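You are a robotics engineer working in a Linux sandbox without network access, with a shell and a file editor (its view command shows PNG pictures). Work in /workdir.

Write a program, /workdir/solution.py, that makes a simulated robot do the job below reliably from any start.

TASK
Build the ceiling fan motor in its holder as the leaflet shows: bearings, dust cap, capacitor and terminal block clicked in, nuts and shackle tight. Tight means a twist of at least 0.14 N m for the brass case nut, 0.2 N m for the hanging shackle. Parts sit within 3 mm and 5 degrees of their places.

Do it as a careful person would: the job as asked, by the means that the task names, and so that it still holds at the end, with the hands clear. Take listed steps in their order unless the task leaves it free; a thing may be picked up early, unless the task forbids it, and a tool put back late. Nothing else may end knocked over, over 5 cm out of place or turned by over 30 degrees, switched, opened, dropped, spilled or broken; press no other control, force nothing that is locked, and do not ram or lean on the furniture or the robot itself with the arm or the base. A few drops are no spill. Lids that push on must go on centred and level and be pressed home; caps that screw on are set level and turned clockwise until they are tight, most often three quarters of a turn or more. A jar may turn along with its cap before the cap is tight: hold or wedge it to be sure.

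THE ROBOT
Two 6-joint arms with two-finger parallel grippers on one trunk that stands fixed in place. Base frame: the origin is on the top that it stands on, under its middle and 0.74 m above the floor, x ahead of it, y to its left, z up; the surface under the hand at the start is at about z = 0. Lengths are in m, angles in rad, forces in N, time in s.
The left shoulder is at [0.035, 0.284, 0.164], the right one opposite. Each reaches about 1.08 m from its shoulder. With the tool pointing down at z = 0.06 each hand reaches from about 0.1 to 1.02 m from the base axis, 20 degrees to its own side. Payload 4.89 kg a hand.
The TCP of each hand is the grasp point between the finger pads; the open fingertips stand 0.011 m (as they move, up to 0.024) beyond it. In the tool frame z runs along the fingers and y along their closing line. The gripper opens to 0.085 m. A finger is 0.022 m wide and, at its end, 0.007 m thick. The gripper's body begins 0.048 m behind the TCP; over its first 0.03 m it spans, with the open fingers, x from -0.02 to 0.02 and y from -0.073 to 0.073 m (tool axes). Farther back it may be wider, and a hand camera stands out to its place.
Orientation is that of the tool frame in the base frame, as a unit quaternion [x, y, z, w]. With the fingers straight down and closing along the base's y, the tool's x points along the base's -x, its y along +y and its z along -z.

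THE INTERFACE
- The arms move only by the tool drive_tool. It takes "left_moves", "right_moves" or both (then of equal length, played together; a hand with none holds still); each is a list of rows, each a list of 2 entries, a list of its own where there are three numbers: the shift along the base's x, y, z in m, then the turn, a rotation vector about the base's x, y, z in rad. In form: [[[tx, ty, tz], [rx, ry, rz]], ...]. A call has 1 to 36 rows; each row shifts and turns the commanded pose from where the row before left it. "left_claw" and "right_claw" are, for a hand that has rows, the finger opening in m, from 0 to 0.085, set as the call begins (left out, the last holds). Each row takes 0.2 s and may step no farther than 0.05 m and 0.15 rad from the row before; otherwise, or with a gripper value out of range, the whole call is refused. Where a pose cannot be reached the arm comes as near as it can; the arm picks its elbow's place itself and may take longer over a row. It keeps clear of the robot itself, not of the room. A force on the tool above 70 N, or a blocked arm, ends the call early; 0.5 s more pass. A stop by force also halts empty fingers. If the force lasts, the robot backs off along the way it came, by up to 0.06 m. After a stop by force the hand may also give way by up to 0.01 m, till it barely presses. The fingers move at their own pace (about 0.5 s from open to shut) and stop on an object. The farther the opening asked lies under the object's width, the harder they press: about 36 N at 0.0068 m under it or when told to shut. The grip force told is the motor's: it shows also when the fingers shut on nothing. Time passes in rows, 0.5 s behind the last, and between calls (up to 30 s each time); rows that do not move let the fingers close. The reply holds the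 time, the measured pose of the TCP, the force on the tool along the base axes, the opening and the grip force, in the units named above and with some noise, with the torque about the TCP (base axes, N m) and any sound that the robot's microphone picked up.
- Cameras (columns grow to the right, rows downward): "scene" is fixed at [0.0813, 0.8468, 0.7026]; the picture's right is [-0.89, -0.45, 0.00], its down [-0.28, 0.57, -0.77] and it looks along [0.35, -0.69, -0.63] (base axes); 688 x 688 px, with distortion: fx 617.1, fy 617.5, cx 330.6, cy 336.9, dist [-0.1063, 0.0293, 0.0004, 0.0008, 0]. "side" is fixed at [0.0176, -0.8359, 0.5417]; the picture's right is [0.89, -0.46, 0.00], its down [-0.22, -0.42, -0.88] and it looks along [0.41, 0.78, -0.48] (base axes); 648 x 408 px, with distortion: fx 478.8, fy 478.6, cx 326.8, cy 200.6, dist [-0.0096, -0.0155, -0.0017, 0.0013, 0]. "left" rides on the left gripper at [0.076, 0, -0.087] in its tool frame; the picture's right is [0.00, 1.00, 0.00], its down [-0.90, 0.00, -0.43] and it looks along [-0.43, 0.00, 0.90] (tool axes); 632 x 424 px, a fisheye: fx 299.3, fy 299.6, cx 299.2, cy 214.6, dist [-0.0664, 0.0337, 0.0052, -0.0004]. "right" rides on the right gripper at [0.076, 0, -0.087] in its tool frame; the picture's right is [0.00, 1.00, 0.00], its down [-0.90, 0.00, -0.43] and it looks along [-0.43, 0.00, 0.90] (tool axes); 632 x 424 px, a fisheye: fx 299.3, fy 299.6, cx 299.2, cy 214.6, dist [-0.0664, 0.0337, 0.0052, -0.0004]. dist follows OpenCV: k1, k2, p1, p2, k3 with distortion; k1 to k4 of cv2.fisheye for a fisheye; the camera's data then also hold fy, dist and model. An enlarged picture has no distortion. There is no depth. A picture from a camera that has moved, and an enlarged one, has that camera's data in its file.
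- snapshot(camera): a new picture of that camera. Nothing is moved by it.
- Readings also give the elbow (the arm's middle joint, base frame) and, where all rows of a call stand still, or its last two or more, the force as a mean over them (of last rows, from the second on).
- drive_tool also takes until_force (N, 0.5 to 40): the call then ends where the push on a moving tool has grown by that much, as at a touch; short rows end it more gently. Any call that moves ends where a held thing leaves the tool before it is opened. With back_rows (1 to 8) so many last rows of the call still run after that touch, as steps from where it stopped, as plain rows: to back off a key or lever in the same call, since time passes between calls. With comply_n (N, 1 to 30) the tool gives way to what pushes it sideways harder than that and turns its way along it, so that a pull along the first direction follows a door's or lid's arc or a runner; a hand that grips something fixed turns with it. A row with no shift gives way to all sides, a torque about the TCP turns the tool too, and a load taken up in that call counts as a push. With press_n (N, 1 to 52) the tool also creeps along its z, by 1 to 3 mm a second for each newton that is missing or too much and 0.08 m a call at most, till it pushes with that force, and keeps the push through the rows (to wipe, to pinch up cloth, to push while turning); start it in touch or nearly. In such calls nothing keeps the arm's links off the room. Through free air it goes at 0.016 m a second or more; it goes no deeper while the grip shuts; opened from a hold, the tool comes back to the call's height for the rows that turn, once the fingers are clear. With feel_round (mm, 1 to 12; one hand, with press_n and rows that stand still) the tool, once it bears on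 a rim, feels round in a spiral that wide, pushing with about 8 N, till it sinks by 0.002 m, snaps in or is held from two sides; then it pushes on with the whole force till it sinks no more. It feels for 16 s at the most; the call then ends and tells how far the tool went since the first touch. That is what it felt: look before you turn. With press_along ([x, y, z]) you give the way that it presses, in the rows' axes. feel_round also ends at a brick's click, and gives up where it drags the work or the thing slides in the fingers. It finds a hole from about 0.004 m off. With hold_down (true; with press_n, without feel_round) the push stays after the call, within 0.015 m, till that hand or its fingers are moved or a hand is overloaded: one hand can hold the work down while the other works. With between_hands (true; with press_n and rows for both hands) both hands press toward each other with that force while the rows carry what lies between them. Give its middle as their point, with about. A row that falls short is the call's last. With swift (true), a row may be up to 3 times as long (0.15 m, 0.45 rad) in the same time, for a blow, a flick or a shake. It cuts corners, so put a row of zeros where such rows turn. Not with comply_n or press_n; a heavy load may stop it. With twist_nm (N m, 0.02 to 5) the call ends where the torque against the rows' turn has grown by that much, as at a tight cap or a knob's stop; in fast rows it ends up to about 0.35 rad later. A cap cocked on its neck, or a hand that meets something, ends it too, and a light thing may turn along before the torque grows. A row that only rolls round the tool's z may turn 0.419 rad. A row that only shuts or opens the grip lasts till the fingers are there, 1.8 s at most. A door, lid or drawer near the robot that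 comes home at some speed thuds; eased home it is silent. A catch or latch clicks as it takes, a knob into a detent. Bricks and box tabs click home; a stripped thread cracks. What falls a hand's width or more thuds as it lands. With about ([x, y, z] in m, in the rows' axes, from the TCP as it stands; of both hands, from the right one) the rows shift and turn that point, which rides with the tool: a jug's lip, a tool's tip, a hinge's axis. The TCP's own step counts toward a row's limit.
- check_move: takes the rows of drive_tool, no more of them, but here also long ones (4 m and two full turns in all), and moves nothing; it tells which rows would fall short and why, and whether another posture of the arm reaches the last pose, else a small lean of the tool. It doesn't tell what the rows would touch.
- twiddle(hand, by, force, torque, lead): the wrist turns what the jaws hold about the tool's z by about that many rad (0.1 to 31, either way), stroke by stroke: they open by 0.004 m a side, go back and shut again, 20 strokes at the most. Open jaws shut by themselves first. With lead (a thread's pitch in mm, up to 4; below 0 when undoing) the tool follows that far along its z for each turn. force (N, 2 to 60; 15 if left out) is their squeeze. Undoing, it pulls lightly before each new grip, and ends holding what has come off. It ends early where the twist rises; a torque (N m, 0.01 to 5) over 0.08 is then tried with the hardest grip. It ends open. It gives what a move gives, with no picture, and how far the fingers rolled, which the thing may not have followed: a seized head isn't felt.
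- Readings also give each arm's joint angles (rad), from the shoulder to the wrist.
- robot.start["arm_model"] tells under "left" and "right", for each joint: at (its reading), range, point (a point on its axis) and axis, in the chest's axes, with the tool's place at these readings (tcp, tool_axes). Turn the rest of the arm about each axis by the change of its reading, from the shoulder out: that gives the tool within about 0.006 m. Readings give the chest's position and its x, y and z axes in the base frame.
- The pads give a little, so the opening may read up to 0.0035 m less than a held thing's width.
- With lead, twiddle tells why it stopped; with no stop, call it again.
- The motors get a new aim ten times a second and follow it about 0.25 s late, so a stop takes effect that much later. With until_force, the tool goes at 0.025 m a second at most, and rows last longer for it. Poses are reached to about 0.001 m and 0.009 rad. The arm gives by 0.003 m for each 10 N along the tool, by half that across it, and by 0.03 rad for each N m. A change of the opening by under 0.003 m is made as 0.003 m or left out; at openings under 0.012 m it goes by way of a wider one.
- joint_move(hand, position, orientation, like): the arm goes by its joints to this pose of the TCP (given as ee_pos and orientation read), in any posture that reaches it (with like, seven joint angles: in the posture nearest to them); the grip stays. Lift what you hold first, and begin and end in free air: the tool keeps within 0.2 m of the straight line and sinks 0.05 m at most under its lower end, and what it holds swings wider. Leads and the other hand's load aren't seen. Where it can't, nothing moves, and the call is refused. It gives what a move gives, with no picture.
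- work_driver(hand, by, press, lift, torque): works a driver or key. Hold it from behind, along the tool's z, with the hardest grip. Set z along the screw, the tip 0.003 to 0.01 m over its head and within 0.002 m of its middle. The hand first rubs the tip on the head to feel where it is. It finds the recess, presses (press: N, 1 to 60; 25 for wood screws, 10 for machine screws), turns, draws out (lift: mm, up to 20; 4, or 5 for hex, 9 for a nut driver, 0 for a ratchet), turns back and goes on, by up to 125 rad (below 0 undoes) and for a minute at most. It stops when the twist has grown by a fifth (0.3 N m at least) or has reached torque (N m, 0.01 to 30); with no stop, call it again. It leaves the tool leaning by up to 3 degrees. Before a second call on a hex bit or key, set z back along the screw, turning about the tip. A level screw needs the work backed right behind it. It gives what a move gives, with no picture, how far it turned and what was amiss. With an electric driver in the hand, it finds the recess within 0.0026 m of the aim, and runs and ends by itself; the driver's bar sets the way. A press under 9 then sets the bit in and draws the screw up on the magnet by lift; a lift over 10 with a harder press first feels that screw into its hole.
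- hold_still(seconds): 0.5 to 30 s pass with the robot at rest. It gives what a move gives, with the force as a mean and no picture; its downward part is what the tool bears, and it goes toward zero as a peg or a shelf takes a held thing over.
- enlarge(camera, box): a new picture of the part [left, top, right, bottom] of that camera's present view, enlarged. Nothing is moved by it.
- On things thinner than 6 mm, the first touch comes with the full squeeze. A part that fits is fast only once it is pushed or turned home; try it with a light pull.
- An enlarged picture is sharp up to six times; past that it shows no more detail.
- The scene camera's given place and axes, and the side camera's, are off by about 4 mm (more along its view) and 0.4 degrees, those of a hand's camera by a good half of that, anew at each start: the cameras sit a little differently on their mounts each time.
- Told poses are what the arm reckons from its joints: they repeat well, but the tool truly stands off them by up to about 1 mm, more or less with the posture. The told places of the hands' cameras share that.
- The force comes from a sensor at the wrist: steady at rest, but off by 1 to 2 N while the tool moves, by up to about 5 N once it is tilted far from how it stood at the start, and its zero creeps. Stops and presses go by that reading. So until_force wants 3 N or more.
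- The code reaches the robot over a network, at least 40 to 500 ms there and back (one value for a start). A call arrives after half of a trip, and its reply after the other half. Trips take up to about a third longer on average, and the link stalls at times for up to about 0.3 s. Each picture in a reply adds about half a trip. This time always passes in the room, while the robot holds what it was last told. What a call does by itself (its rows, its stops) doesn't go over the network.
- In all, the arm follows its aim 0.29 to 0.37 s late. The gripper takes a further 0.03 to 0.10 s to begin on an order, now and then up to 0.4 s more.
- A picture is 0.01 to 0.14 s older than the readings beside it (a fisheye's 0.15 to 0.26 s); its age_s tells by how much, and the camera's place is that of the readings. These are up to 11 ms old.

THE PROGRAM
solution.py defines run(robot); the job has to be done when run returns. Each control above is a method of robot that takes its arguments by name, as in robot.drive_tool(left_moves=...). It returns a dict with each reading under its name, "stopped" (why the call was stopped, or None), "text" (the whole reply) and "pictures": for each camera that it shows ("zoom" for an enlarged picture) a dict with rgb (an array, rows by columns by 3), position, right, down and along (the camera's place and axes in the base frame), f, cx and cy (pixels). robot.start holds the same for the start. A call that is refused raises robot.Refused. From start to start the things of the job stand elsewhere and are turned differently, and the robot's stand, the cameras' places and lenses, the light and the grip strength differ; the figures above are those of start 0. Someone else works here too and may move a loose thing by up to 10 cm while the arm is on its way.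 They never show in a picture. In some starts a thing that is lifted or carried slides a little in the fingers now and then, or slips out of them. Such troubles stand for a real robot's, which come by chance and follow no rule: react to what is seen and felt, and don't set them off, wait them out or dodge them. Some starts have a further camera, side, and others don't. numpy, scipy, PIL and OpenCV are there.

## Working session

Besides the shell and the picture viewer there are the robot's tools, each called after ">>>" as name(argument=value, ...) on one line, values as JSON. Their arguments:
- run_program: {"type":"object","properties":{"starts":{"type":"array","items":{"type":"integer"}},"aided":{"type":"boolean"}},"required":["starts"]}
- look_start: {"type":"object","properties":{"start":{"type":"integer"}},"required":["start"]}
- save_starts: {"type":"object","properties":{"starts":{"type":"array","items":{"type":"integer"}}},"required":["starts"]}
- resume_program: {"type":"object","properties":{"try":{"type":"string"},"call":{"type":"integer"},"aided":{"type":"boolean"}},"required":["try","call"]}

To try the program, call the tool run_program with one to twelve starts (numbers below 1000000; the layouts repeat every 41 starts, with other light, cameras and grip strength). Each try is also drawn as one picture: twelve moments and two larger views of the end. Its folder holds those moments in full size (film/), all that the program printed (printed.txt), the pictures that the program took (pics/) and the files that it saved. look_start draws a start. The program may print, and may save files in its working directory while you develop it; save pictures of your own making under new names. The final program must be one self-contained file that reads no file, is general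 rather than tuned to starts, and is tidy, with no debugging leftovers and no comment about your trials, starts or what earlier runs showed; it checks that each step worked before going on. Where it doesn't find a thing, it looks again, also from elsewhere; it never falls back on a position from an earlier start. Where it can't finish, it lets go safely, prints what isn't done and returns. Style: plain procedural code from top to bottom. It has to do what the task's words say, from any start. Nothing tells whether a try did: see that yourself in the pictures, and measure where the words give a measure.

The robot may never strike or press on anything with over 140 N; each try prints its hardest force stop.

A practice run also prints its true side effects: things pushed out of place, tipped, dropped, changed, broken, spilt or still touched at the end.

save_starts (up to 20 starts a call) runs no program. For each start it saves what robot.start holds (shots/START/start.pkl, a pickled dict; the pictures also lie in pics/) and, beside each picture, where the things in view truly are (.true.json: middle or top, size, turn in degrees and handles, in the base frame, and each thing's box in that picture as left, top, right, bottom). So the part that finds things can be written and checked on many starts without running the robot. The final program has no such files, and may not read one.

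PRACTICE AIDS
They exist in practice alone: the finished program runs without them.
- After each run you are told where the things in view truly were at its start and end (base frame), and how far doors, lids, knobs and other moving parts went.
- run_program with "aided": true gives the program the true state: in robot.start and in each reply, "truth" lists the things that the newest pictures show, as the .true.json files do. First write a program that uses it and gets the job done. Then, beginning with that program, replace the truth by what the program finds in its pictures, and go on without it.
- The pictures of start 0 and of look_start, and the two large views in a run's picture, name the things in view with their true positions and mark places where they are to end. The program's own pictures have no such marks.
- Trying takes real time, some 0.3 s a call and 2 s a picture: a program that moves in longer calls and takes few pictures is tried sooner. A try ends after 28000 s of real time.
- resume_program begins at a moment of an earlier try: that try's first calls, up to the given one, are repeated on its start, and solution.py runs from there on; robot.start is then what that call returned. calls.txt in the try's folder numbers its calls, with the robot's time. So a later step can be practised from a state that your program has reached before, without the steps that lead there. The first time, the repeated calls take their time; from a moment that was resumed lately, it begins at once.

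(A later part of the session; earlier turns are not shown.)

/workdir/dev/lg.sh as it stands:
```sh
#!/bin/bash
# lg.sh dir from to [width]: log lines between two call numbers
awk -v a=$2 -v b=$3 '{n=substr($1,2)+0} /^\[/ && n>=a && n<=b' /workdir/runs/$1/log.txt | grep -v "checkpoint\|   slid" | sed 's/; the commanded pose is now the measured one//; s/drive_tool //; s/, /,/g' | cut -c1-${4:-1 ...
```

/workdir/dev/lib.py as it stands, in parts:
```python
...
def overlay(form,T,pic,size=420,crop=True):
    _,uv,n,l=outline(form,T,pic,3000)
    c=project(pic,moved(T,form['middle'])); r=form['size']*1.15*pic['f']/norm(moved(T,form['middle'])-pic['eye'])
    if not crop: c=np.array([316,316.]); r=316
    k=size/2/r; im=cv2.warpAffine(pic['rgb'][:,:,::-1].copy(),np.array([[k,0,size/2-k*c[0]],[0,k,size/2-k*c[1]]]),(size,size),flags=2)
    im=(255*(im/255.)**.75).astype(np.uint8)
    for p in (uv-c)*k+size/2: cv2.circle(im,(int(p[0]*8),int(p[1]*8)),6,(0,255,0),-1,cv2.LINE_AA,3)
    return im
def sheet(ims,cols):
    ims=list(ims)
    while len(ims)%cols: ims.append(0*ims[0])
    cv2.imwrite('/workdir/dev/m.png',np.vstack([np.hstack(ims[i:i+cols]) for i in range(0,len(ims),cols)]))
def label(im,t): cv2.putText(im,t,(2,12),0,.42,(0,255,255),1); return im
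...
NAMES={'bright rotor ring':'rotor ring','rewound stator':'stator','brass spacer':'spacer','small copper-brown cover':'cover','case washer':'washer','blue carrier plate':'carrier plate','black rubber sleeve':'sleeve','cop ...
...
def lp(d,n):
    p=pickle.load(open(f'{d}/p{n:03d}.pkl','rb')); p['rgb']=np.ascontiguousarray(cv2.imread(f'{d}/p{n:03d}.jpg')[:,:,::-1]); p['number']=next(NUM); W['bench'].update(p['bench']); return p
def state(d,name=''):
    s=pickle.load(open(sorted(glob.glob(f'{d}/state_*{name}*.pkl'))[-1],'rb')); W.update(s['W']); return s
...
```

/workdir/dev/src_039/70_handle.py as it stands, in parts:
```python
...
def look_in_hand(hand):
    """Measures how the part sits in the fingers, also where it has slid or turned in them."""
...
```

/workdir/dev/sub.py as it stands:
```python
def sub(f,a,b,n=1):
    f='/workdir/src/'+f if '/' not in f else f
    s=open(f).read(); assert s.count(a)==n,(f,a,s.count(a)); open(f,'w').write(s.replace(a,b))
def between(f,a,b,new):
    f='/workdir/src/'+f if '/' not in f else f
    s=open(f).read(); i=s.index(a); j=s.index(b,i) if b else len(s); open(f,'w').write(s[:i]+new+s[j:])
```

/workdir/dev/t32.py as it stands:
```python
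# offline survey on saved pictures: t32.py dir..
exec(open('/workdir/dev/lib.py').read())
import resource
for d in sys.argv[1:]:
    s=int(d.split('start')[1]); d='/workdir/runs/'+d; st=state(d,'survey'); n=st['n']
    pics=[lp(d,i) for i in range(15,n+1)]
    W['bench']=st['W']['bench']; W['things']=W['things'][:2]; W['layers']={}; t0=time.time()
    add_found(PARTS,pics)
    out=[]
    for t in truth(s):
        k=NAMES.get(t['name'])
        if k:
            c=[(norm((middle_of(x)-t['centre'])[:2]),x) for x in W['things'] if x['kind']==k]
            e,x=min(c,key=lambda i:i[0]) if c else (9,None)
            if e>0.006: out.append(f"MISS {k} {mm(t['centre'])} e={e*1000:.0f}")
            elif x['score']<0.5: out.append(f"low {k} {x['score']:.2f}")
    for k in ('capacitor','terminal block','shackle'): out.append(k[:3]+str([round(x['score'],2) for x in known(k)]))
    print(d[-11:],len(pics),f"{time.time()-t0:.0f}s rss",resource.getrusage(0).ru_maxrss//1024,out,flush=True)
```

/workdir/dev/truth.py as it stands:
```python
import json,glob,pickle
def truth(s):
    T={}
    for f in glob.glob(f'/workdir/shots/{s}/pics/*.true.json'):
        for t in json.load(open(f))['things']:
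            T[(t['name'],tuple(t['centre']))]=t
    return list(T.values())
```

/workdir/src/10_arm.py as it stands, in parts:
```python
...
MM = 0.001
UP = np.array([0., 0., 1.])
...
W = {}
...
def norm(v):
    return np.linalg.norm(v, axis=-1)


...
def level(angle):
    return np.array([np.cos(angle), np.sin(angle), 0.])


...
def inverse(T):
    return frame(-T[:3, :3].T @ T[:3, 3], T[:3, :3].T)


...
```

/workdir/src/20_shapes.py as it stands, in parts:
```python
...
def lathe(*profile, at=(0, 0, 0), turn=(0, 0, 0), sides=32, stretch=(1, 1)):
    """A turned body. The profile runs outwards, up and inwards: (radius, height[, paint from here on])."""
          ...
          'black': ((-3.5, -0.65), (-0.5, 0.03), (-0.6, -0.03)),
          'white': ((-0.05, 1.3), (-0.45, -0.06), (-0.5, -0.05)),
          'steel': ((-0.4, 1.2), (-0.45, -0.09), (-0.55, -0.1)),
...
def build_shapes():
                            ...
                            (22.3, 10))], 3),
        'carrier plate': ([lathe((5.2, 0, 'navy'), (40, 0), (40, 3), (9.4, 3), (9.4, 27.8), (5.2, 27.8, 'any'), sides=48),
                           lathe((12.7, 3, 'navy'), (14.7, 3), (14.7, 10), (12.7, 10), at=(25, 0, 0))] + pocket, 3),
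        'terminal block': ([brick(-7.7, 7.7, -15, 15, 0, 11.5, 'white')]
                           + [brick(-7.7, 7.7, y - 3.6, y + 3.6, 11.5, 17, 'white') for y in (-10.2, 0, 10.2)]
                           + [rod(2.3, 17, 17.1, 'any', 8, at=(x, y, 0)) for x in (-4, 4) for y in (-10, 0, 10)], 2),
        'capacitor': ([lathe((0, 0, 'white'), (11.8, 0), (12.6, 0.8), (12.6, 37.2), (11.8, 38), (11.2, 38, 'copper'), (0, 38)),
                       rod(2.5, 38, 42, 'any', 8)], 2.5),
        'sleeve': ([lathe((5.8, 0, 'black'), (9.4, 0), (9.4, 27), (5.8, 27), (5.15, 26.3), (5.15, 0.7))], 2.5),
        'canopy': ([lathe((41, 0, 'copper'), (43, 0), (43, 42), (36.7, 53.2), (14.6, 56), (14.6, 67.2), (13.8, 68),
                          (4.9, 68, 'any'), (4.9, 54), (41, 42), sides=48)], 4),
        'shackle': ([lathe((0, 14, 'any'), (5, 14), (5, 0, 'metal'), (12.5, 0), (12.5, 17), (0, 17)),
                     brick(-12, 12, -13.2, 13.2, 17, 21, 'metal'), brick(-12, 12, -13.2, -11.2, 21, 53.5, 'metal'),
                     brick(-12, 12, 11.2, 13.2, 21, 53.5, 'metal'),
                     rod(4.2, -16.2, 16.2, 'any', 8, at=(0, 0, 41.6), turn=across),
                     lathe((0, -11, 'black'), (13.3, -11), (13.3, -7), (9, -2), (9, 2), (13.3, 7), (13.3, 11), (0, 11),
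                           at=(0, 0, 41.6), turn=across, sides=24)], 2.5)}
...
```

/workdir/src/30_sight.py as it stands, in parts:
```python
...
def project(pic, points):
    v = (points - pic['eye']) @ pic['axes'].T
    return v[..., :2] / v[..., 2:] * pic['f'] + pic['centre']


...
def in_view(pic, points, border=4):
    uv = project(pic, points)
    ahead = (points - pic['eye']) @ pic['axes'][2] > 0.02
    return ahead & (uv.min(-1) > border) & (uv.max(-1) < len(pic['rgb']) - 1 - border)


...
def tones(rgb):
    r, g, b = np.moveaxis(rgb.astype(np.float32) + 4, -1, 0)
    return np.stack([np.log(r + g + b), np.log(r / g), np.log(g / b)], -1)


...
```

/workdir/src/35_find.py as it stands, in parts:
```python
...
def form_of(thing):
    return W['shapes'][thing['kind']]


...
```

View /workdir/dev/m.png

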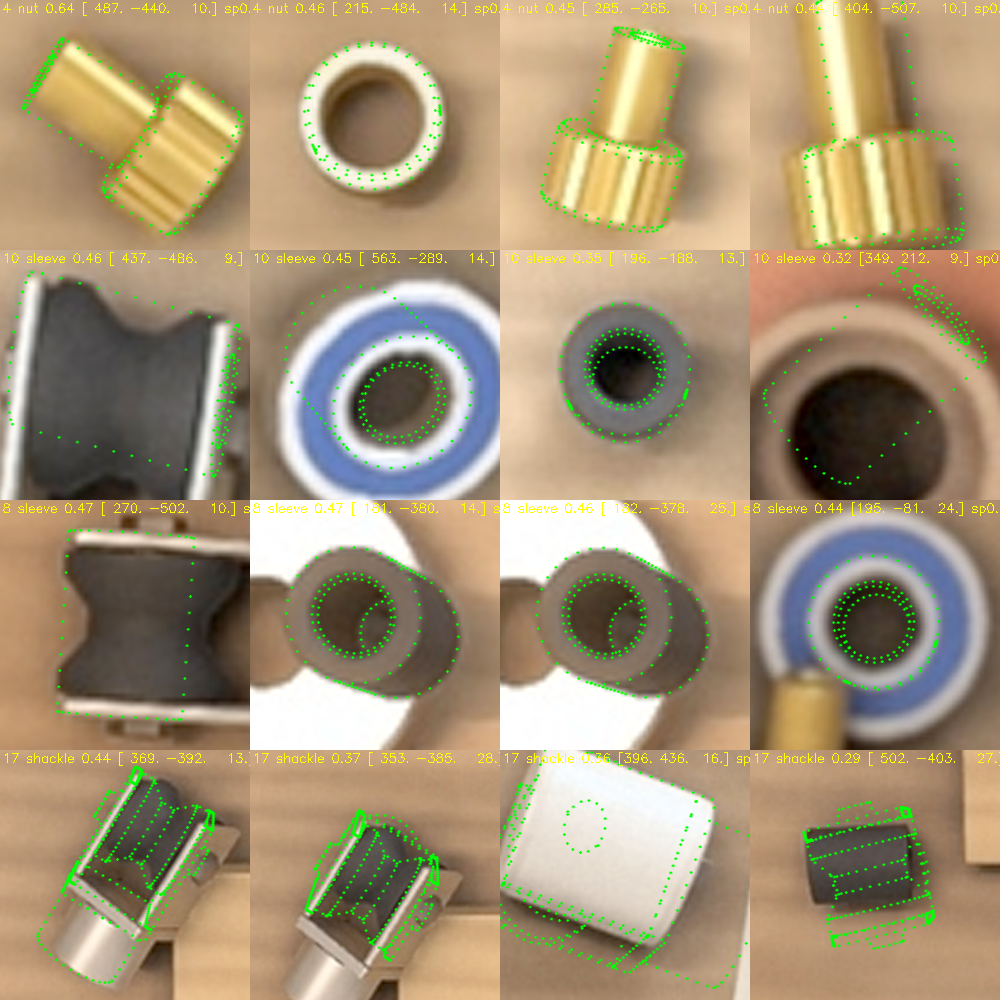

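```bash
cd /workdir && cat > dev/t35.py <<'EOF'
exec(open('/workdir/dev/lib.py').read())
for d in sys.argv[1:]:
    s=int(d.split('start')[1]); d='/workdir/runs/'+d; st=state(d,'survey'); n=st['n']
    pics=[lp(d,i) for i in range(15,n+1)]; W['bench']=st['W']['bench']
    out=[]
    for k,r in (('sleeve',7.6),('spacer',9.5),('dust cap',17)):
        t=[t for t in truth(s) if NAMES.get(t['name'])==k]
        if not t: continue
        t=t[0]; c=np.array(t['centre']); h=SH[k]['height']
        if abs(t['size'][2]-h)>0.002: out.append(k+' lying'); continue
        P=c+h/2*UP+np.array([level(a) for a in np.arange(16)*np.pi/8])*r*MM
        p=min((p for p in pics if in_view(p,P).all()),key=lambda p:norm((p['eye']-c)[:2]))
        uv=project(p,P).round().astype(int)
        out.append(k+' '+str(np.median(tones(p['rgb'][uv[:,1],uv[:,0]])-W['bench'][p['hand']],0).round(2)))
    print(d[-11:],out)
EOF
python3 dev/t35.py 039_start{4,5,6,8,9,10,11,15,16,17} 036_start{1,2,3,7,11,12}
```

```text
/039_start4 ['sleeve [-0.29 -0.13 -0.23]', 'spacer [ 0.62 -0.17 -0.18]', 'dust cap [ 0.49 -0.15 -0.19]']
/039_start5 ['sleeve [-0.62 -0.16 -0.23]', 'spacer [ 0.23 -0.01  0.31]', 'dust cap [ 0.32 -0.18 -0.2 ]']
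/039_start6 ['sleeve [-0.2  -0.14 -0.23]', 'spacer [ 0.59 -0.13  0.21]', 'dust cap [ 0.41 -0.19 -0.24]']
/039_start8 ['sleeve [-0.32 -0.1  -0.16]', 'spacer [ 0.08 -0.    0.28]', 'dust cap [ 0.77 -0.3  -0.36]']
/039_start9 ['sleeve [-0.69 -0.16 -0.23]', 'spacer [-0.08  0.02  0.32]', 'dust cap [ 0.36 -0.18 -0.22]']
039_start10 ['sleeve [-0.28 -0.16 -0.24]', 'spacer [ 0.41 -0.03  0.26]', 'dust cap [ 0.64 -0.17 -0.21]']
039_start11 ['sleeve [-0.49 -0.13 -0.2 ]', 'spacer [ 0.18 -0.01  0.29]', 'dust cap [ 0.11 -0.18 -0.21]']
039_start15 ['sleeve [-0.79 -0.13 -0.18]', 'spacer [ 0.7  -0.21 -0.18]', 'dust cap [ 0.83 -0.28 -0.31]']
039_start16 ['sleeve [-0.5  -0.15 -0.24]', 'spacer [ 0.23 -0.    0.3 ]', 'dust cap [ 0.8  -0.27 -0.32]']
039_start17 ['sleeve [-0.78 -0.15 -0.25]', 'spacer [ 0.47 -0.08  0.2 ]', 'dust cap [ 0.35 -0.17 -0.22]']
/036_start1 ['sleeve [-0.61 -0.15 -0.23]', 'spacer [-0.07  0.05  0.2 ]', 'dust cap [ 0.74 -0.23 -0.22]']
/036_start2 ['sleeve [-0.82 -0.18 -0.23]', 'spacer [0.   0.06 0.29]', 'dust cap [ 0.64 -0.16 -0.19]']
/036_start3 ['sleeve [-0.76 -0.17 -0.23]', 'spacer [ 0.61 -0.18  0.07]', 'dust cap [ 0.6  -0.16 -0.19]']
/036_start7 ['sleeve [-0.73 -0.16 -0.24]', 'spacer [0.06 0.03 0.37]', 'dust cap [ 0.77 -0.22 -0.3 ]']
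036_start11 ['sleeve [-0.57 -0.11 -0.19]', 'spacer [ 0.13 -0.    0.3 ]', 'dust cap [ 0.16 -0.17 -0.22]']
036_start12 ['sleeve [-0.68 -0.13 -0.23]', 'spacer [ 0.61 -0.22  0.09]', 'dust cap [ 0.28 -0.18 -0.2 ]']
```

```bash
cd /workdir && cat > /tmp/ed6.py <<'EOF'
exec(open('/workdir/dev/sub.py').read())
sub('20_shapes.py', "          'white':", "          'rubber': ((-3.5, 0.0), (-0.4, -0.03), (-0.5, -0.07)),\n          'white':")
sub('20_shapes.py', "lathe((5.8, 0, 'black'), (9.4, 0), (9.4, 27), (5.8, 27), (5.15, 26.3), (5.15, 0.7))", "lathe((5.8, 0, 'rubber'), (9.4, 0, 'black'), (9.4, 27, 'rubber'), (5.8, 27, 'black'), (5.15, 26.3),\n                          (5.15, 0.7))")
EOF
python3 /tmp/ed6.py; (python3 dev/t32.py 039_start{5,6,8,10} > /tmp/a.txt 2>&1 &  python3 dev/t32.py 039_start{4,16,17} 036_start1 > /tmp/b.txt 2>&1; wait); cat /tmp/a.txt /tmp/b.txt; grep -h -A1 "in hand" runs/039_start{5,8,10,15,16,17}/log.txt | grep -v "^--" | paste - - | awk '{print}' | sed 's/, /,/g' | cut -c1-200 | awk '{ if ($7<0.5 || $19>$7+0.05) print }' | head -40
```

```text
/039_start5 8 16s rss 223 ['cap[0.84]', 'ter[0.75]', 'sha[0.5]']
/039_start6 8 15s rss 230 ['cap[0.85]', 'ter[0.8]', 'sha[0.53]']
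/039_start8 8 17s rss 230 ['low stator 0.48', 'cap[0.83]', 'ter[0.78]', 'sha[0.65]']
039_start10 8 15s rss 230 ['cap[0.89]', 'ter[0.66]', 'sha[0.62]']
/039_start4 8 15s rss 217 ['MISS spacer [213.0, -484.0, 7.0] e=194', 'MISS nut [404.0, -508.0, 10.0] e=108', 'low nut 0.45', 'cap[0.69]', 'ter[0.76]', 'sha[0.53]']
039_start16 8 17s rss 224 ['cap[0.9]', 'ter[0.7]', 'sha[0.49]']
039_start17 8 18s rss 235 ['cap[0.83]', 'ter[0.74]', 'sha[0.44]']
/036_start1 8 17s rss 235 ['cap[0.88]', 'ter[0.78]', 'sha[0.53]']
[65 185s] in hand p028 0.72 0.71 2 [-0.2,0.3,-0.1] [0.0,0.0,-0.0]	[65 185s]   slid p028 0.72 0.71 2 [-0.2,0.3,-0.1] [0.0,0.1,-0.0]
[98 267s] in hand p036 0.39 0.45 1 [0.8,-0.1,0.4] [0.2,-0.6,0.0]	[98 267s]   slid p036 0.39 0.71 2 [0.7,0.1,3.2] [-2.4,-0.8,-0.1]
[122 326s] in hand p044 0.59 0.66 1 [-0.2,0.6,-0.3] [0.2,-0.2,-0.0]	[122 326s]   slid p044 0.59 0.68 1 [-0.9,0.6,-0.9] [0.1,0.6,0.0]
[147 389s] in hand p052 0.72 0.78 1 [0.3,0.4,0.2] [0.0,0.0,0.0]	[147 389s]   slid p052 0.72 0.78 1 [0.2,0.4,0.3] [0.1,0.2,0.2]
[172 450s] in hand p060 0.68 0.71 2 [0.3,0.2,0.1] [0.1,0.3,0.1]	[172 450s]   slid p060 0.68 0.71 2 [0.1,0.2,0.4] [0.1,0.5,0.1]
[199 525s] in hand p068 0.78 0.81 1 [-0.2,0.1,-0.1] [-0.0,-0.0,0.0]	[199 525s]   slid p068 0.78 0.84 1 [-2.6,0.1,2.9] [-0.1,-3.4,-0.0]
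[224 591s] in hand p076 0.38 0.48 1 [0.0,0.5,0.0] [0.0,-0.0,0.0]	[224 591s]   slid p076 0.38 0.48 1 [-0.9,0.5,-3.0] [0.3,-25.9,0.2]
[244 645s] in hand p082 0.85 0.84 1 [-0.1,0.2,-0.1] [0.0,0.0,0.0]	[244 645s]   slid p082 0.85 0.86 1 [-2.6,0.2,3.2] [0.2,-3.3,-0.0]
[270 708s] in hand p090 0.75 0.8 1 [-0.3,0.1,-0.2] [0.0,-0.0,-0.0]	[270 708s]   slid p090 0.75 0.81 1 [-2.8,0.1,3.0] [0.2,-3.4,-0.0]
[289 752s] in hand p096 0.59 0.64 1 [-0.1,0.3,-0.1] [0.0,-0.0,0.1]	[289 752s]   slid p096 0.59 0.69 1 [-0.0,0.4,-0.2] [0.3,3.1,0.7]
[304 794s] in hand p100 0.74 0.75 1 [0.2,0.2,0.2] [0.0,0.0,0.1]	[304 794s]   slid p100 0.74 0.76 1 [-1.7,0.1,2.8] [0.1,-0.3,0.1]
[324 848s] in hand p106 0.69 0.71 1 [-0.1,0.2,-0.1] [0.2,0.0,0.0]	[324 848s]   slid p106 0.69 0.73 1 [-1.8,0.1,2.9] [0.2,1.4,-0.0]
[422 1112s] in hand p112 0.63 0.66 1 [0.2,0.7,0.1] [0.0,-0.0,-0.0]	[422 1112s]   slid p112 0.63 0.67 1 [0.4,0.7,-0.2] [0.1,-0.1,-0.1]
[441 1166s] in hand p118 0.66 0.7 1 [0.0,0.5,0.0] [-0.0,0.0,-0.0]	[441 1166s]   slid p118 0.66 0.71 1 [-1.9,0.5,3.3] [0.3,1.1,0.0]
[508 1365s] in hand p124 0.61 0.74 1 [0.3,0.2,0.3] [0.0,-0.0,0.1]	[508 1365s]   slid p124 0.61 0.76 1 [0.4,0.3,0.3] [0.1,-23.8,1.1]
[523 1402s] in hand p128 0.71 0.77 1 [0.2,0.7,0.1] [-0.0,-0.0,-0.0]	[523 1402s]   slid p128 0.71 0.76 1 [0.2,0.7,0.2] [-0.0,-0.1,-0.0]
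[542 1450s] in hand p134 0.61 0.69 1 [-0.3,0.5,-0.2] [0.2,0.0,0.0]	[542 1450s]   slid p134 0.61 0.69 1 [-2.7,0.5,3.9] [0.3,1.1,0.0]
[723 2066s] in hand p182 0.77 0.83 2 [0.2,0.4,0.2] [-0.0,-0.0,-0.0]	[723 2066s]   slid p182 0.77 0.83 2 [0.1,0.4,0.3] [-0.1,-1.1,-0.1]
[756 2155s] in hand p190 0.76 0.81 1 [0.1,0.4,0.2] [-0.3,0.1,-0.0]	[756 2155s]   slid p190 0.76 0.81 1 [-0.0,0.4,0.3] [-0.5,0.2,-0.0]
[781 2229s] in hand p198 0.29 0.35 1 [0.2,0.5,0.2] [0.0,0.0,0.0]	[781 2229s]   slid p198 0.29 0.34 1 [0.2,0.6,0.2] [-0.0,0.5,-0.0]
[815 2314s] in hand p206 0.32 0.52 1 [0.6,-0.3,0.4] [0.2,0.0,-0.2]	[815 2314s]   slid p206 0.32 0.52 1 [1.5,-0.3,-0.9] [0.4,-0.1,-0.5]
[854 2401s] in hand p214 0.76 0.81 1 [0.0,0.5,0.0] [0.2,0.0,0.1]	[854 2401s]   slid p214 0.76 0.81 1 [0.0,0.6,0.0] [0.3,0.3,0.2]
[877 2449s] in hand p222 0.48 0.63 1 [0.2,0.6,-0.5] [0.0,0.1,0.0]	[877 2449s]   slid p222 0.48 0.65 1 [0.4,0.5,-1.0] [0.0,-0.1,0.1]
[899 2508s] in hand p228 0.41 0.53 1 [0.5,0.6,0.4] [-0.0,0.0,-0.1]	[899 2508s]   slid p228 0.41 0.58 1 [0.6,0.6,1.0] [-0.3,-1.0,-0.1]
[918 2551s] in hand p234 0.51 0.56 1 [-0.4,0.2,-0.2] [0.2,0.0,-0.1]	[918 2551s]   slid p234 0.51 0.56 1 [-0.9,0.2,0.6] [0.2,0.3,0.1]
[66 230s] in hand p028 0.59 0.72 2 [0.5,-0.4,0.3] [-0.0,-0.0,0.0]	[66 230s]   slid p028 0.59 0.74 3 [-3.7,-0.2,5.7] [-0.0,-5.9,0.0]
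[98 308s] in hand p036 0.51 0.56 2 [0.4,-0.4,0.6] [-0.5,-0.0,0.0]	[98 308s]   slid p036 0.51 0.66 2 [0.4,-0.5,1.7] [-1.2,0.4,-0.0]
[122 356s] in hand p044 0.65 0.67 1 [-0.2,-0.3,0.4] [-0.2,-0.3,-0.0]	[122 356s]   slid p044 0.65 0.66 1 [-0.1,-0.3,0.5] [-0.3,-0.4,-0.1]
[145 403s] in hand p052 0.74 0.73 1 [-0.2,-0.2,-0.2] [-0.0,0.0,-0.0]	[145 403s]   slid p052 0.74 0.74 1 [-0.2,-0.2,-0.2] [-0.1,0.3,-0.1]
[169 458s] in hand p060 0.6 0.6 2 [0.2,-0.1,0.3] [0.0,0.2,0.0]	[169 458s]   slid p060 0.6 0.6 2 [0.3,-0.1,0.1] [-0.0,0.1,0.0]
[196 524s] in hand p068 0.75 0.76 1 [-0.2,-0.1,-0.1] [-0.0,-0.0,-0.0]	[196 524s]   slid p068 0.75 0.78 1 [-2.5,-0.0,2.9] [-0.3,-4.4,-0.0]
[227 608s] in hand p076 0.81 0.85 1 [0.0,-0.2,0.0] [0.1,0.0,0.0]	[227 608s]   slid p076 0.81 0.88 1 [-4.1,-0.1,5.5] [0.1,-5.0,0.0]
[252 665s] in hand p084 0.68 0.69 1 [0.1,-0.3,0.1] [-0.0,0.0,-0.0]	[252 665s]   slid p084 0.68 0.73 1 [-4.1,-0.1,5.6] [-0.1,-6.4,-0.0]
[272 709s] in hand p090 0.61 0.62 1 [-0.4,-0.1,-0.2] [-0.0,-0.0,0.0]	[272 709s]   slid p090 0.61 0.64 1 [-2.0,-0.0,2.2] [0.0,0.1,-0.0]
[293 762s] in hand p096 0.69 0.68 1 [0.1,-0.4,0.0] [-0.2,0.0,-0.0]	[293 762s]   slid p096 0.69 0.69 1 [-0.2,-0.4,0.4] [-0.2,0.1,0.0]
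[377 989s] in hand p104 0.6 0.71 0 [-0.3,-0.5,-0.2] [0.1,-0.0,-0.1]	[377 989s]   slid p104 0.6 0.71 0 [-2.5,-0.2,2.0] [0.0,-3.9,0.0]
[392 1020s] in hand p108 0.72 0.74 1 [-0.3,-0.5,-0.2] [-0.0,0.0,-0.1]	[392 1020s]   slid p108 0.72 0.76 1 [-2.0,-0.4,2.0] [-0.1,-0.2,-0.2]
[411 1067s] in hand p114 0.66 0.7 1 [-0.3,-0.0,-0.2] [-0.1,0.0,-0.0]	[411 1067s]   slid p114 0.66 0.7 1 [-0.5,-0.0,0.0] [-0.2,0.5,-0.0]
[473 1242s] in hand p120 0.7 0.72 1 [-0.0,-0.2,-0.0] [0.0,-0.0,0.0]	[473 1242s]   slid p120 0.7 0.73 1 [-0.5,-0.1,0.6] [0.0,-0.3,-0.1]
[488 1277s] in hand p124 0.77 0.77 1 [0.1,-0.3,0.0] [-0.0,0.0,0.0]	[488 1277s]   slid p124 0.77 0.8 1 [-1.8,-0.2,2.7] [-0.0,-0.2,-0.1]
```

```bash
cd /workdir && cat > dev/t36.py <<'EOF'
# in-hand fit of the last insert before checkpoints named *_in
exec(open('/workdir/dev/lib.py').read())
ims=[]
def log(*a): print('   ',*a)
for a in sys.argv[1:]:
    d,name=a.split(':'); d='/workdir/runs/'+d; st=state(d,name+'_in'); W['layers']={}; pic=lp(d,st['n']); hand=pic['hand']
    thing=W['held'][hand]; thing['grip']=inverse(thing['plan']['G'])
    photo=lambda *a: pic; tool=lambda h: pic['tool']; holding=lambda h: 0
    print(a); look_in_hand(hand)
    ims.append(label(overlay(form_of(thing),pic['tool']@thing['grip'],pic,300),a))
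sheet(ims,4)
EOF
python3 dev/t36.py 039_start{15,8,10,17}:shackle 039_start{15,8,10,17}:terminal 039_start{15,8,10,17}:sleeve
```

```text
039_start15:shackle
    in hand p210 0.12 0.17 0 [0.5, 0.2, 0.3] [0.0, -0.0, -0.1]
      slid p210 0.12 0.58 1 [0.3, 0.2, 0.9] [-0.2, -4.7, -0.3]
039_start8:shackle
    in hand p208 0.36 0.42 1 [0.2, -0.3, 0.1] [-0.1, 0.0, -0.1]
      slid p208 0.36 0.43 1 [0.2, -0.3, 0.0] [-0.1, -0.1, -0.2]
039_start10:shackle
    in hand p266 0.53 0.55 1 [-0.1, 0.3, -0.0] [-0.0, 0.0, 0.0]
      slid p266 0.53 0.55 1 [-0.3, 0.3, 0.4] [-0.1, 0.1, 0.2]
039_start17:shackle
    in hand p209 0.43 0.44 1 [-0.1, -0.2, -0.1] [-0.0, 0.0, 0.0]
      slid p209 0.43 0.52 1 [-0.4, -0.2, 0.4] [0.0, -0.4, 0.0]
039_start15:terminal
    in hand p170 0.47 0.53 1 [-0.4, 0.3, -0.3] [0.1, 0.0, -0.0]
      slid p170 0.47 0.51 1 [-2.7, 0.3, 1.9] [-0.1, -1.9, -0.1]
039_start8:terminal
    in hand p168 0.52 0.54 1 [0.4, -0.4, 0.3] [0.1, 0.0, -0.1]
      slid p168 0.52 0.59 2 [0.5, -0.3, 0.2] [0.5, 1.0, -0.1]
039_start10:terminal
    in hand p219 0.5 0.54 1 [-0.2, 0.3, -0.1] [0.1, -0.0, -0.1]
      slid p219 0.5 0.53 1 [-0.2, 0.3, -0.2] [0.2, -0.9, -0.2]
039_start17:terminal
    in hand p166 0.42 0.45 1 [-0.0, 0.4, -0.0] [0.0, 0.0, -0.0]
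      slid p166 0.42 0.49 1 [-1.8, 0.3, 2.5] [0.0, 2.3, -0.4]
039_start15:sleeve
    in hand p186 0.81 0.81 1 [-0.0, 0.3, -0.0] [-0.1, 0.0, -0.1]
      slid p186 0.81 0.86 1 [-0.5, 0.2, -0.3] [-0.1, -2.4, -0.1]
039_start8:sleeve
    in hand p188 0.79 0.83 1 [-0.0, -0.3, -0.0] [-0.3, 0.0, -0.2]
      slid p188 0.79 0.84 1 [-1.7, -0.2, 2.5] [-0.3, -0.3, -0.3]
039_start10:sleeve
    in hand p242 0.8 0.81 1 [0.4, 0.2, 0.3] [0.2, 0.0, 0.1]
      slid p242 0.8 0.85 1 [-1.8, 0.2, 2.4] [0.1, -3.1, 0.1]
039_start17:sleeve
    in hand p182 0.81 0.84 1 [-0.2, -0.3, -0.2] [0.1, 0.0, 0.2]
      slid p182 0.81 0.87 1 [-0.2, -0.4, -0.1] [0.7, 0.7, 0.9]
```

View /workdir/dev/m.png

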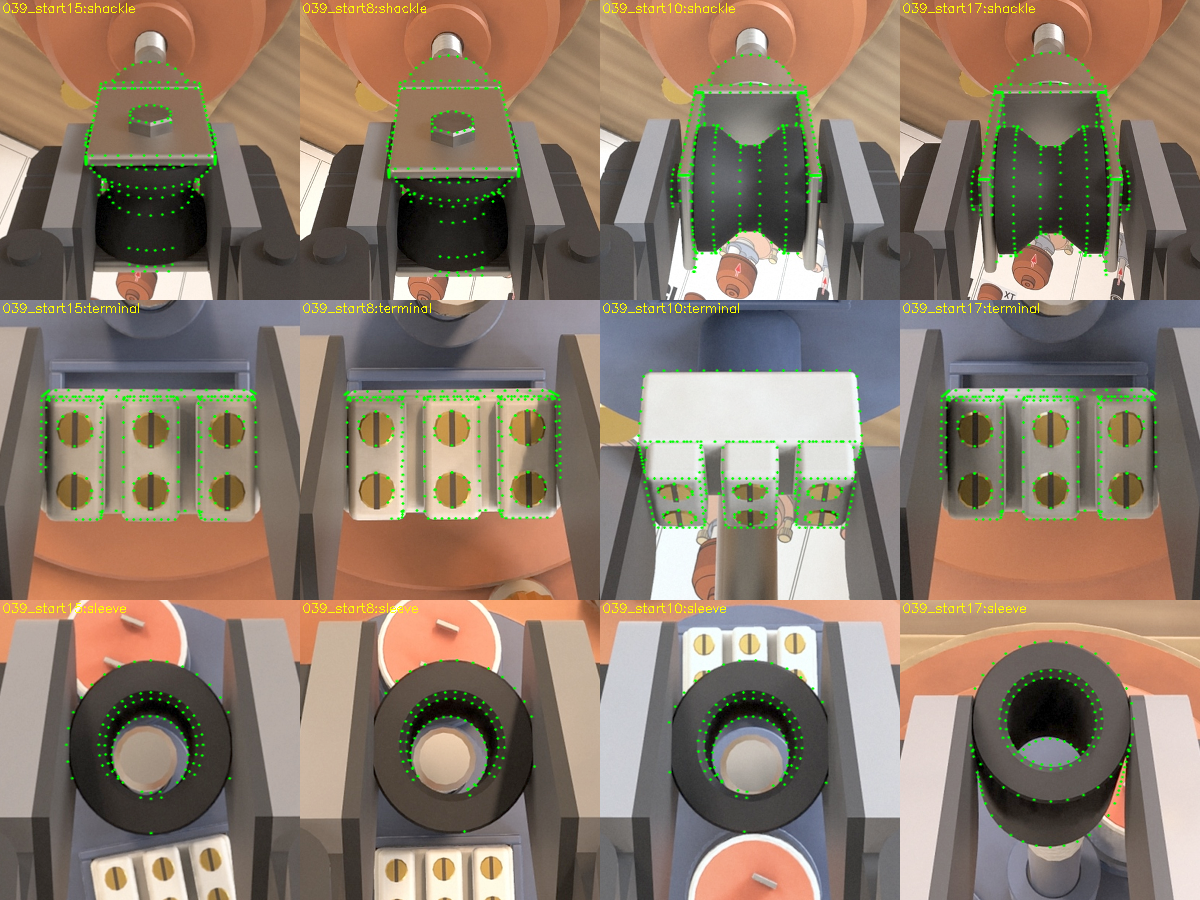

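```bash
cd /workdir && for d in runs/039_start{5,8,10,15,16,17} runs/036_start{1,2,3,7,11,12}; do echo "== $d"; grep -h "TROUBLE\|GAVE UP\|BUG\|FATAL" $d/log.txt | sed 's/TROUBLE //; s/the //g' | cut -c1-70 | awk '{printf "%s; ", $0}' | cut -c1-1100; echo; done; free -m
```

```text
== runs/039_start5
[708 2034s] GAVE UP blue bearing blue bearing cannot be found; [952 2667s] shackle has left fingers; [1086 3154s] GAVE UP shackle shackle cannot be found; 

== runs/039_start8

== runs/039_start10
[181 616s] fingers met something at spacer; [193 643s] fingers met something at spacer; [205 672s] fingers met something at spacer; [499 1582s] fingers have no room at nut; 

== runs/039_start15
[399 1046s] nut has left fingers; [906 2378s] shackle has left fingers; [1030 2888s] GAVE UP shackle shackle cannot be found; 

== runs/039_start16
[66 222s] right hand stopped on its way: stopped in row 5 (right hand); [173 486s] left hand stopped on its way: stopped in row 7 (left hand):; [404 1128s] nut has been moved; [787 2166s] sleeve has left fingers; [871 2370s] right hand stopped on its way: stopped in row 4 (right han; [962 2624s] shackle does not sit in its place; [977 2663s] shaft cannot be made out; [1046 2914s] GAVE UP shackle shackle cannot be found; 

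== runs/039_start17
[375 998s] nut has been moved; [498 1326s] right hand stopped on its way: stopped in row 6 (right han; 

== runs/036_start1
[170 376s] fingers met something at spacer; [178 394s] fingers met something at spacer; [186 405s] fingers met something at spacer; [194 422s] fingers met something at spacer; [194 422s] GAVE UP spacer fingers met something at spacer; [740 1767s] no clear way for right hand; [785 1869s] terminal block does not click in; [822 1937s] terminal block does not click in; [857 2002s] terminal block does not click in; [858 2006s] GAVE UP terminal block terminal block does not click in; [899 2096s] place for sleeve cannot be made out; [921 2138s] fingers missed sleeve; 

== runs/036_start2
[91 247s] no clear way for left hand; [303 766s] fingers met something at nut; [311 783s] fingers met something at nut; [319 799s] fingers met something at nut; [327 815s] fingers met something at nut; [327 815s] GAVE UP nut fingers met something at nut; [335 831s] fingers met something at nut; [343 848s] fingers met something at nut; [351 865s] fingers met something at nut; [359 882s] fingers met something at nut; [359 882s] GAVE UP nut fingers met something at nut; [367 898s] fingers met something at nut; [375 914s] fingers met something at nut; [383 931s] fingers met something at nut; [391 947s] fingers met something at nut; [391 947s] GAVE UP nut fingers met something at nut; [401 967s] blue bearing has been moved; 

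== runs/036_start3
[95 238s] rotor ring has left fingers; [612 1480s] place for dust cap cannot be made out; [620 1492s] place for dust cap cannot be made out; [628 1504s] place for dust cap cannot be made out; [636 1515s] place for dust cap cannot be made out; [636 1515s] GAVE UP dust cap place for dust cap cannot be made out; [813 1895s] canopy has left fingers; 

== runs/036_start7
[824 1833s] shackle has been moved; [830 1847s] shackle has been moved; [836 1862s] shackle has been moved; [842 1877s] shackle has been moved; [842 1877s] GAVE UP shackle shackle has been moved; 

== runs/036_start11
[302 765s] drive_tool was refused: row 1 steps farther than a row can;; [317 791s] left hand stopped on its way: None; [333 816s] nut has been moved; [341 829s] place for nut cannot be made out; [341 829s] GAVE UP nut place for nut cannot be made out; [349 842s] place for nut cannot be made out; [357 854s] place for nut cannot be made out; [365 866s] place for nut cannot be made out; [373 878s] place for nut cannot be made out; [373 878s] GAVE UP nut place for nut cannot be made out; [381 891s] place for nut cannot be made out; [389 903s] place for nut cannot be made out; [397 915s] place for nut cannot be made out; [405 928s] place for nut cannot be made out; [405 928s] GAVE UP nut place for nut cannot be made out; [432 1009s] blue bearing does not go in; [447 1044s] no clear way for right hand; [455 1058s] place for blue bearing cannot be made out; [463 1072s] place for blue bearing cannot be made out; [463 1072s] GAVE UP blue bearing place for blue bearing cannot be made; [471 1084s] place for dust cap cannot be made out; [479 1098s] place for dust cap cannot be made out; [487 111

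== runs/036_start12
[61 172s] right hand stopped on its way: stopped in row 8 (right hand); [137 326s] right hand stopped on its way: stopped in row 4 (right hand; [338 798s] fingers met something at nut; [348 822s] nut has left fingers; [841 2018s] capacitor does not click in; 

               total        used        free      shared  buff/cache   available
Mem:            3984         374        3381          13         465        3610
Swap:              0           0           0
```

```bash
cd /workdir && dev/lg.sh 039_start10 168 222 200; echo; dev/lg.sh 039_start16 62 78 220; echo; dev/lg.sh 039_start16 170 186 220; diff -rq dev/src_039 src
```

```text
[169 589s] sight stator p057 0.65 [-0.6,-0.2,0.3] [-0.1,0.0,-0.1]
[169 589s]     true-est [0.7,1.5,-1.1]
[173 595s] inspect spacer -> spacer p059 0.87 [194.1,-153.6,7.0] moved 0.6 tilt 0.0 true-est [-0.1,0.6,-0.0]
[173 595s] located spacer 59 0.87 [194.1,-153.6,7.0] 0.0
[173 595s] plan ['right',0,50] 1.35 60.0
[177 604s] sight shaft p061 0.63 [0.0,0.3,-0.3] [-0.1,-0.1,-0.1]
[179 610s] hover spacer p063 [0.89 0.89] here [0.4,-0.1,0.0] [-0.0,-0.1,0.0] best [0.4,-0.1,0.1]
[181 616s] TROUBLE the fingers met something at the spacer
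[185 622s] inspect spacer -> spacer p064 0.89 [194.1,-153.6,7.0] moved 0.3 tilt 0.0 true-est [-0.1,0.6,0.0]
[185 622s] located spacer 64 0.89 [194.1,-153.6,7.0] 0.0
[185 622s] plan ['right',0,50] 1.99 15.0
[189 631s] sight shaft p066 0.63 [-0.0,0.0,-0.3] [-0.1,-0.1,-0.1]
[191 637s] hover spacer p068 [0.88 0.88] here [0.5,0.1,0.1] [-0.1,-0.1,-0.0] best [0.5,0.1,0.1]
[193 643s] TROUBLE the fingers met something at the spacer
[197 649s] inspect spacer -> spacer p069 0.9 [194.1,-153.7,7.0] moved 0.5 tilt 0.0 true-est [-0.1,0.7,-0.0]
[197 649s] located spacer 69 0.9 [194.1,-153.7,7.0] 0.0
[197 649s] plan ['right',0,50] 2.35 60.0
[201 658s] sight shaft p071 0.64 [0.1,-0.1,0.2] [-0.1,-0.1,0.1]
[203 666s] hover spacer p073 [0.9 0.9] here [0.4,-0.1,0.1] [-0.0,-0.1,0.0] best [0.4,-0.1,0.1]
[205 672s] TROUBLE the fingers met something at the spacer

[63 210s] gripped [-0.7,0.1,0.3] width 31.6 32.0 37.2 [-0.8 -0.1  0.8]
[66 222s]    {} -> ['heard: thud','stopped in row 5 (right hand): the held thing left the tool'] [364.1,-19.4,102.8] F [-0.6,-0.1,0.1] M [0.02,-0.07,0.01] w 0.0
[66 222s] TROUBLE the right hand stopped on its way: stopped in row 5 (right hand): the held thing left the tool
[71 230s] sight red bearing p028 0.94 [-0.0,-0.0,1.4] [-0.2,0.1,0.1]
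[71 230s]     true-est [0.3,-0.1,-0.4]
[71 230s] second look home
[72 233s] press pose [1.5,1.5,1.5,1.5,1.5,1.5,1.5,1.5,1.5] 0.0 1.5
[76 243s] press touch 1.1
[77 246s]    {'press_n': 32,'press_along': [0,0,-1]} -> ['heard: snap'] [364.2,-19.4,55.2] F [-7.6,-4.4,31.9] M [0.09,0.15,0.0] w 0.0184
[77 246s] pressed [0.1,0.4,-0.2]

[171 481s] gripped [0.1,0.4,-0.6] width 43.5 44.0 36.1 [ 0.  -0.5 -0.4]
[173 486s]    {} -> ['heard: thud','stopped in row 7 (left hand): the held thing left the tool'] [435.4,177.1,257.7] F [0.7,-0.9,-0.7] M [0.17,0.06,0.14] w 0.0
[173 486s] TROUBLE the left hand stopped on its way: stopped in row 7 (left hand): the held thing left the tool
[178 502s] found near cover 0.85 [440.4,179.1,18.3]
[182 509s] inspect cover -> cover p062 0.77 [440.3,179.3,18.5] moved 0.3 tilt 0.0 true-est [-0.3,0.7,0.5]
[182 509s] located cover 62 0.77 [440.3,179.3,18.5] 0.0
[182 509s] plan ['left',1,40] 1.04 120.0
[186 516s] sight case p064 0.8 [0.1,0.2,0.1] [0.0,-0.0,-0.0]
Files dev/src_039/20_shapes.py and src/20_shapes.py differ
Files dev/src_039/30_sight.py and src/30_sight.py differ
Files dev/src_039/35_find.py and src/35_find.py differ
Files dev/src_039/40_move.py and src/40_move.py differ
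Files dev/src_039/50_look.py and src/50_look.py differ
Files dev/src_039/60_grip.py and src/60_grip.py differ
Files dev/src_039/80_fit.py and src/80_fit.py differ
Files dev/src_039/90_job.py and src/90_job.py differ
```

```bash
cd /workdir && diff dev/src_039/60_grip.py src/60_grip.py; diff dev/src_039/90_job.py src/90_job.py; diff dev/src_039/40_move.py src/40_move.py | head -30; sed -n '179,181p' runs/039_start10/calls.txt | cut -c1-600; python3 - <<'EOF'
exec(open('/workdir/dev/lib.py').read())
for t in truth(10):
    if norm(np.array(t['centre'][:2])-(0.194,-0.154))<0.12: print(t['name'],t['centre'],t['size'])
EOF
grep "things" runs/039_start10/log.txt | head -2 | cut -c1-1500; R=039 python3 dev/show.py 3 400 10:63 10:68 10:59
```

```text
76c76
<                 if steep > STEEPEST or slope > 0.6 or (lengthwise and fitting):
---
>                 if steep > STEEPEST or slope > 0.6 or (fitting and (lengthwise or (kind == 'shackle' and width > 0.03))):
83,84c83,84
<     if thing['kind'] in THREADS and lower(hand, T, 6) > 0.002:
<         raise Trouble(f"the fingers met something at the {thing['kind']}")
---
>     if thing['kind'] == 'nut' and lower(hand, T, 6) > 0.002:
>         raise Trouble('the fingers met something at the nut')
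103c103,104
<         check(thing['plan']['hand'], thing)
---
>         if step_back(thing['plan']['hand'], thing) != 'home':
>             raise Trouble(f'the {kind} does not sit in its place')
307a308
>     W['taken'] += 1
309c310
<                centre=np.array([picture['cx'], picture['cy']], float), screens=[hand_faces(hand)], layers={})
---
>                centre=np.array([picture['cx'], picture['cy']], float), screens=[hand_faces(hand)], number=W['taken'])
179 610.6 s enlarge
180 613.9 s drive_tool
181 615.7 s drive_tool
brass spacer [0.194, -0.153, 0.007] [0.022, 0.021, 0.014]
black rubber sleeve [0.196, -0.187, 0.014] [0.019, 0.018, 0.027]
brass case nut [0.144, -0.148, 0.022] [0.02, 0.02, 0.028]
steel dust cap [0.127, -0.154, 0.006] [0.05, 0.05, 0.012]
[50 175s] things [('case', 0.8, [315.1, -21.0, 37.2]), ('holder', 0, [315.1, -21.0, 19.5]), ('cover', 0.85, [354.8, 213.8, 18.6]), ('canopy', 0.79, [148.2, -31.4, 35.2]), ('stator', 0.6, [383.0, -183.4, 81.8]), ('rotor ring', 0.88, [544.5, 372.4, 9.9]), ('carrier plate', 0.71, [154.5, 186.7, 13.9]), ('dust cap', 0.67, [127.4, -155.9, 5.9]), ('tray', 0.71, [369.5, -354.5, 10.7]), ('stand', 0, [383.0, -183.5, 9.5]), ('washer', 0.96, [373.8, -309.0, 20.9]), ('washer', 0.96, [371.4, -400.4, 20.9]), ('washer', 0.93, [372.8, -354.3, 20.9]), ('spacer', 0.92, [193.9, -154.2, 6.8]), ('capacitor', 0.89, [303.6, 356.4, 12.9]), ('nut', 0.79, [286.4, -251.2, 9.7]), ('terminal block', 0.71, [252.4, -293.3, 8.5]), ('shackle', 0.66, [454.5, -488.1, 13.2]), ('nut', 0.65, [453.3, -361.8, 9.8]), ('nut', 0.6, [144.2, -149.4, 21.8]), ('sleeve', 0.47, [563.4, -289.2, 13.6])]
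[223 720s] things [('cover', 0.86, [354.8, 213.8, 18.4]), ('canopy', 0.77, [148.2, -31.0, 35.3]), ('carrier plate', 0.73, [154.5, 186.8, 13.8]), ('dust cap', 0.66, [127.4, -155.8, 5.9]), ('washer', 0.96, [373.9, -309.0, 20.9]), ('washer', 0.95, [371.3, -400.2, 20.9]), ('washer', 0.91, [372.8, -354.2, 20.9]), ('spacer', 0.92, [193.9, -154.2, 6.8]), ('nut', 0.75, [286.6, -251.4, 9.7]), ('terminal block', 0.72, [252.4, -293.2, 8.5]), ('capacitor', 0.71, [299.2, 355.4, 12.7]), ('shackle', 0.65, [454.5, -488.1, 13.2]), ('nut', 0.65, [453.4, -361.6, 9.8]), ('nut', 0.63, [144.0, -149.1, 20.8]), ('sleeve', 0.52, [196.3, -188.3, 13.5])]
```

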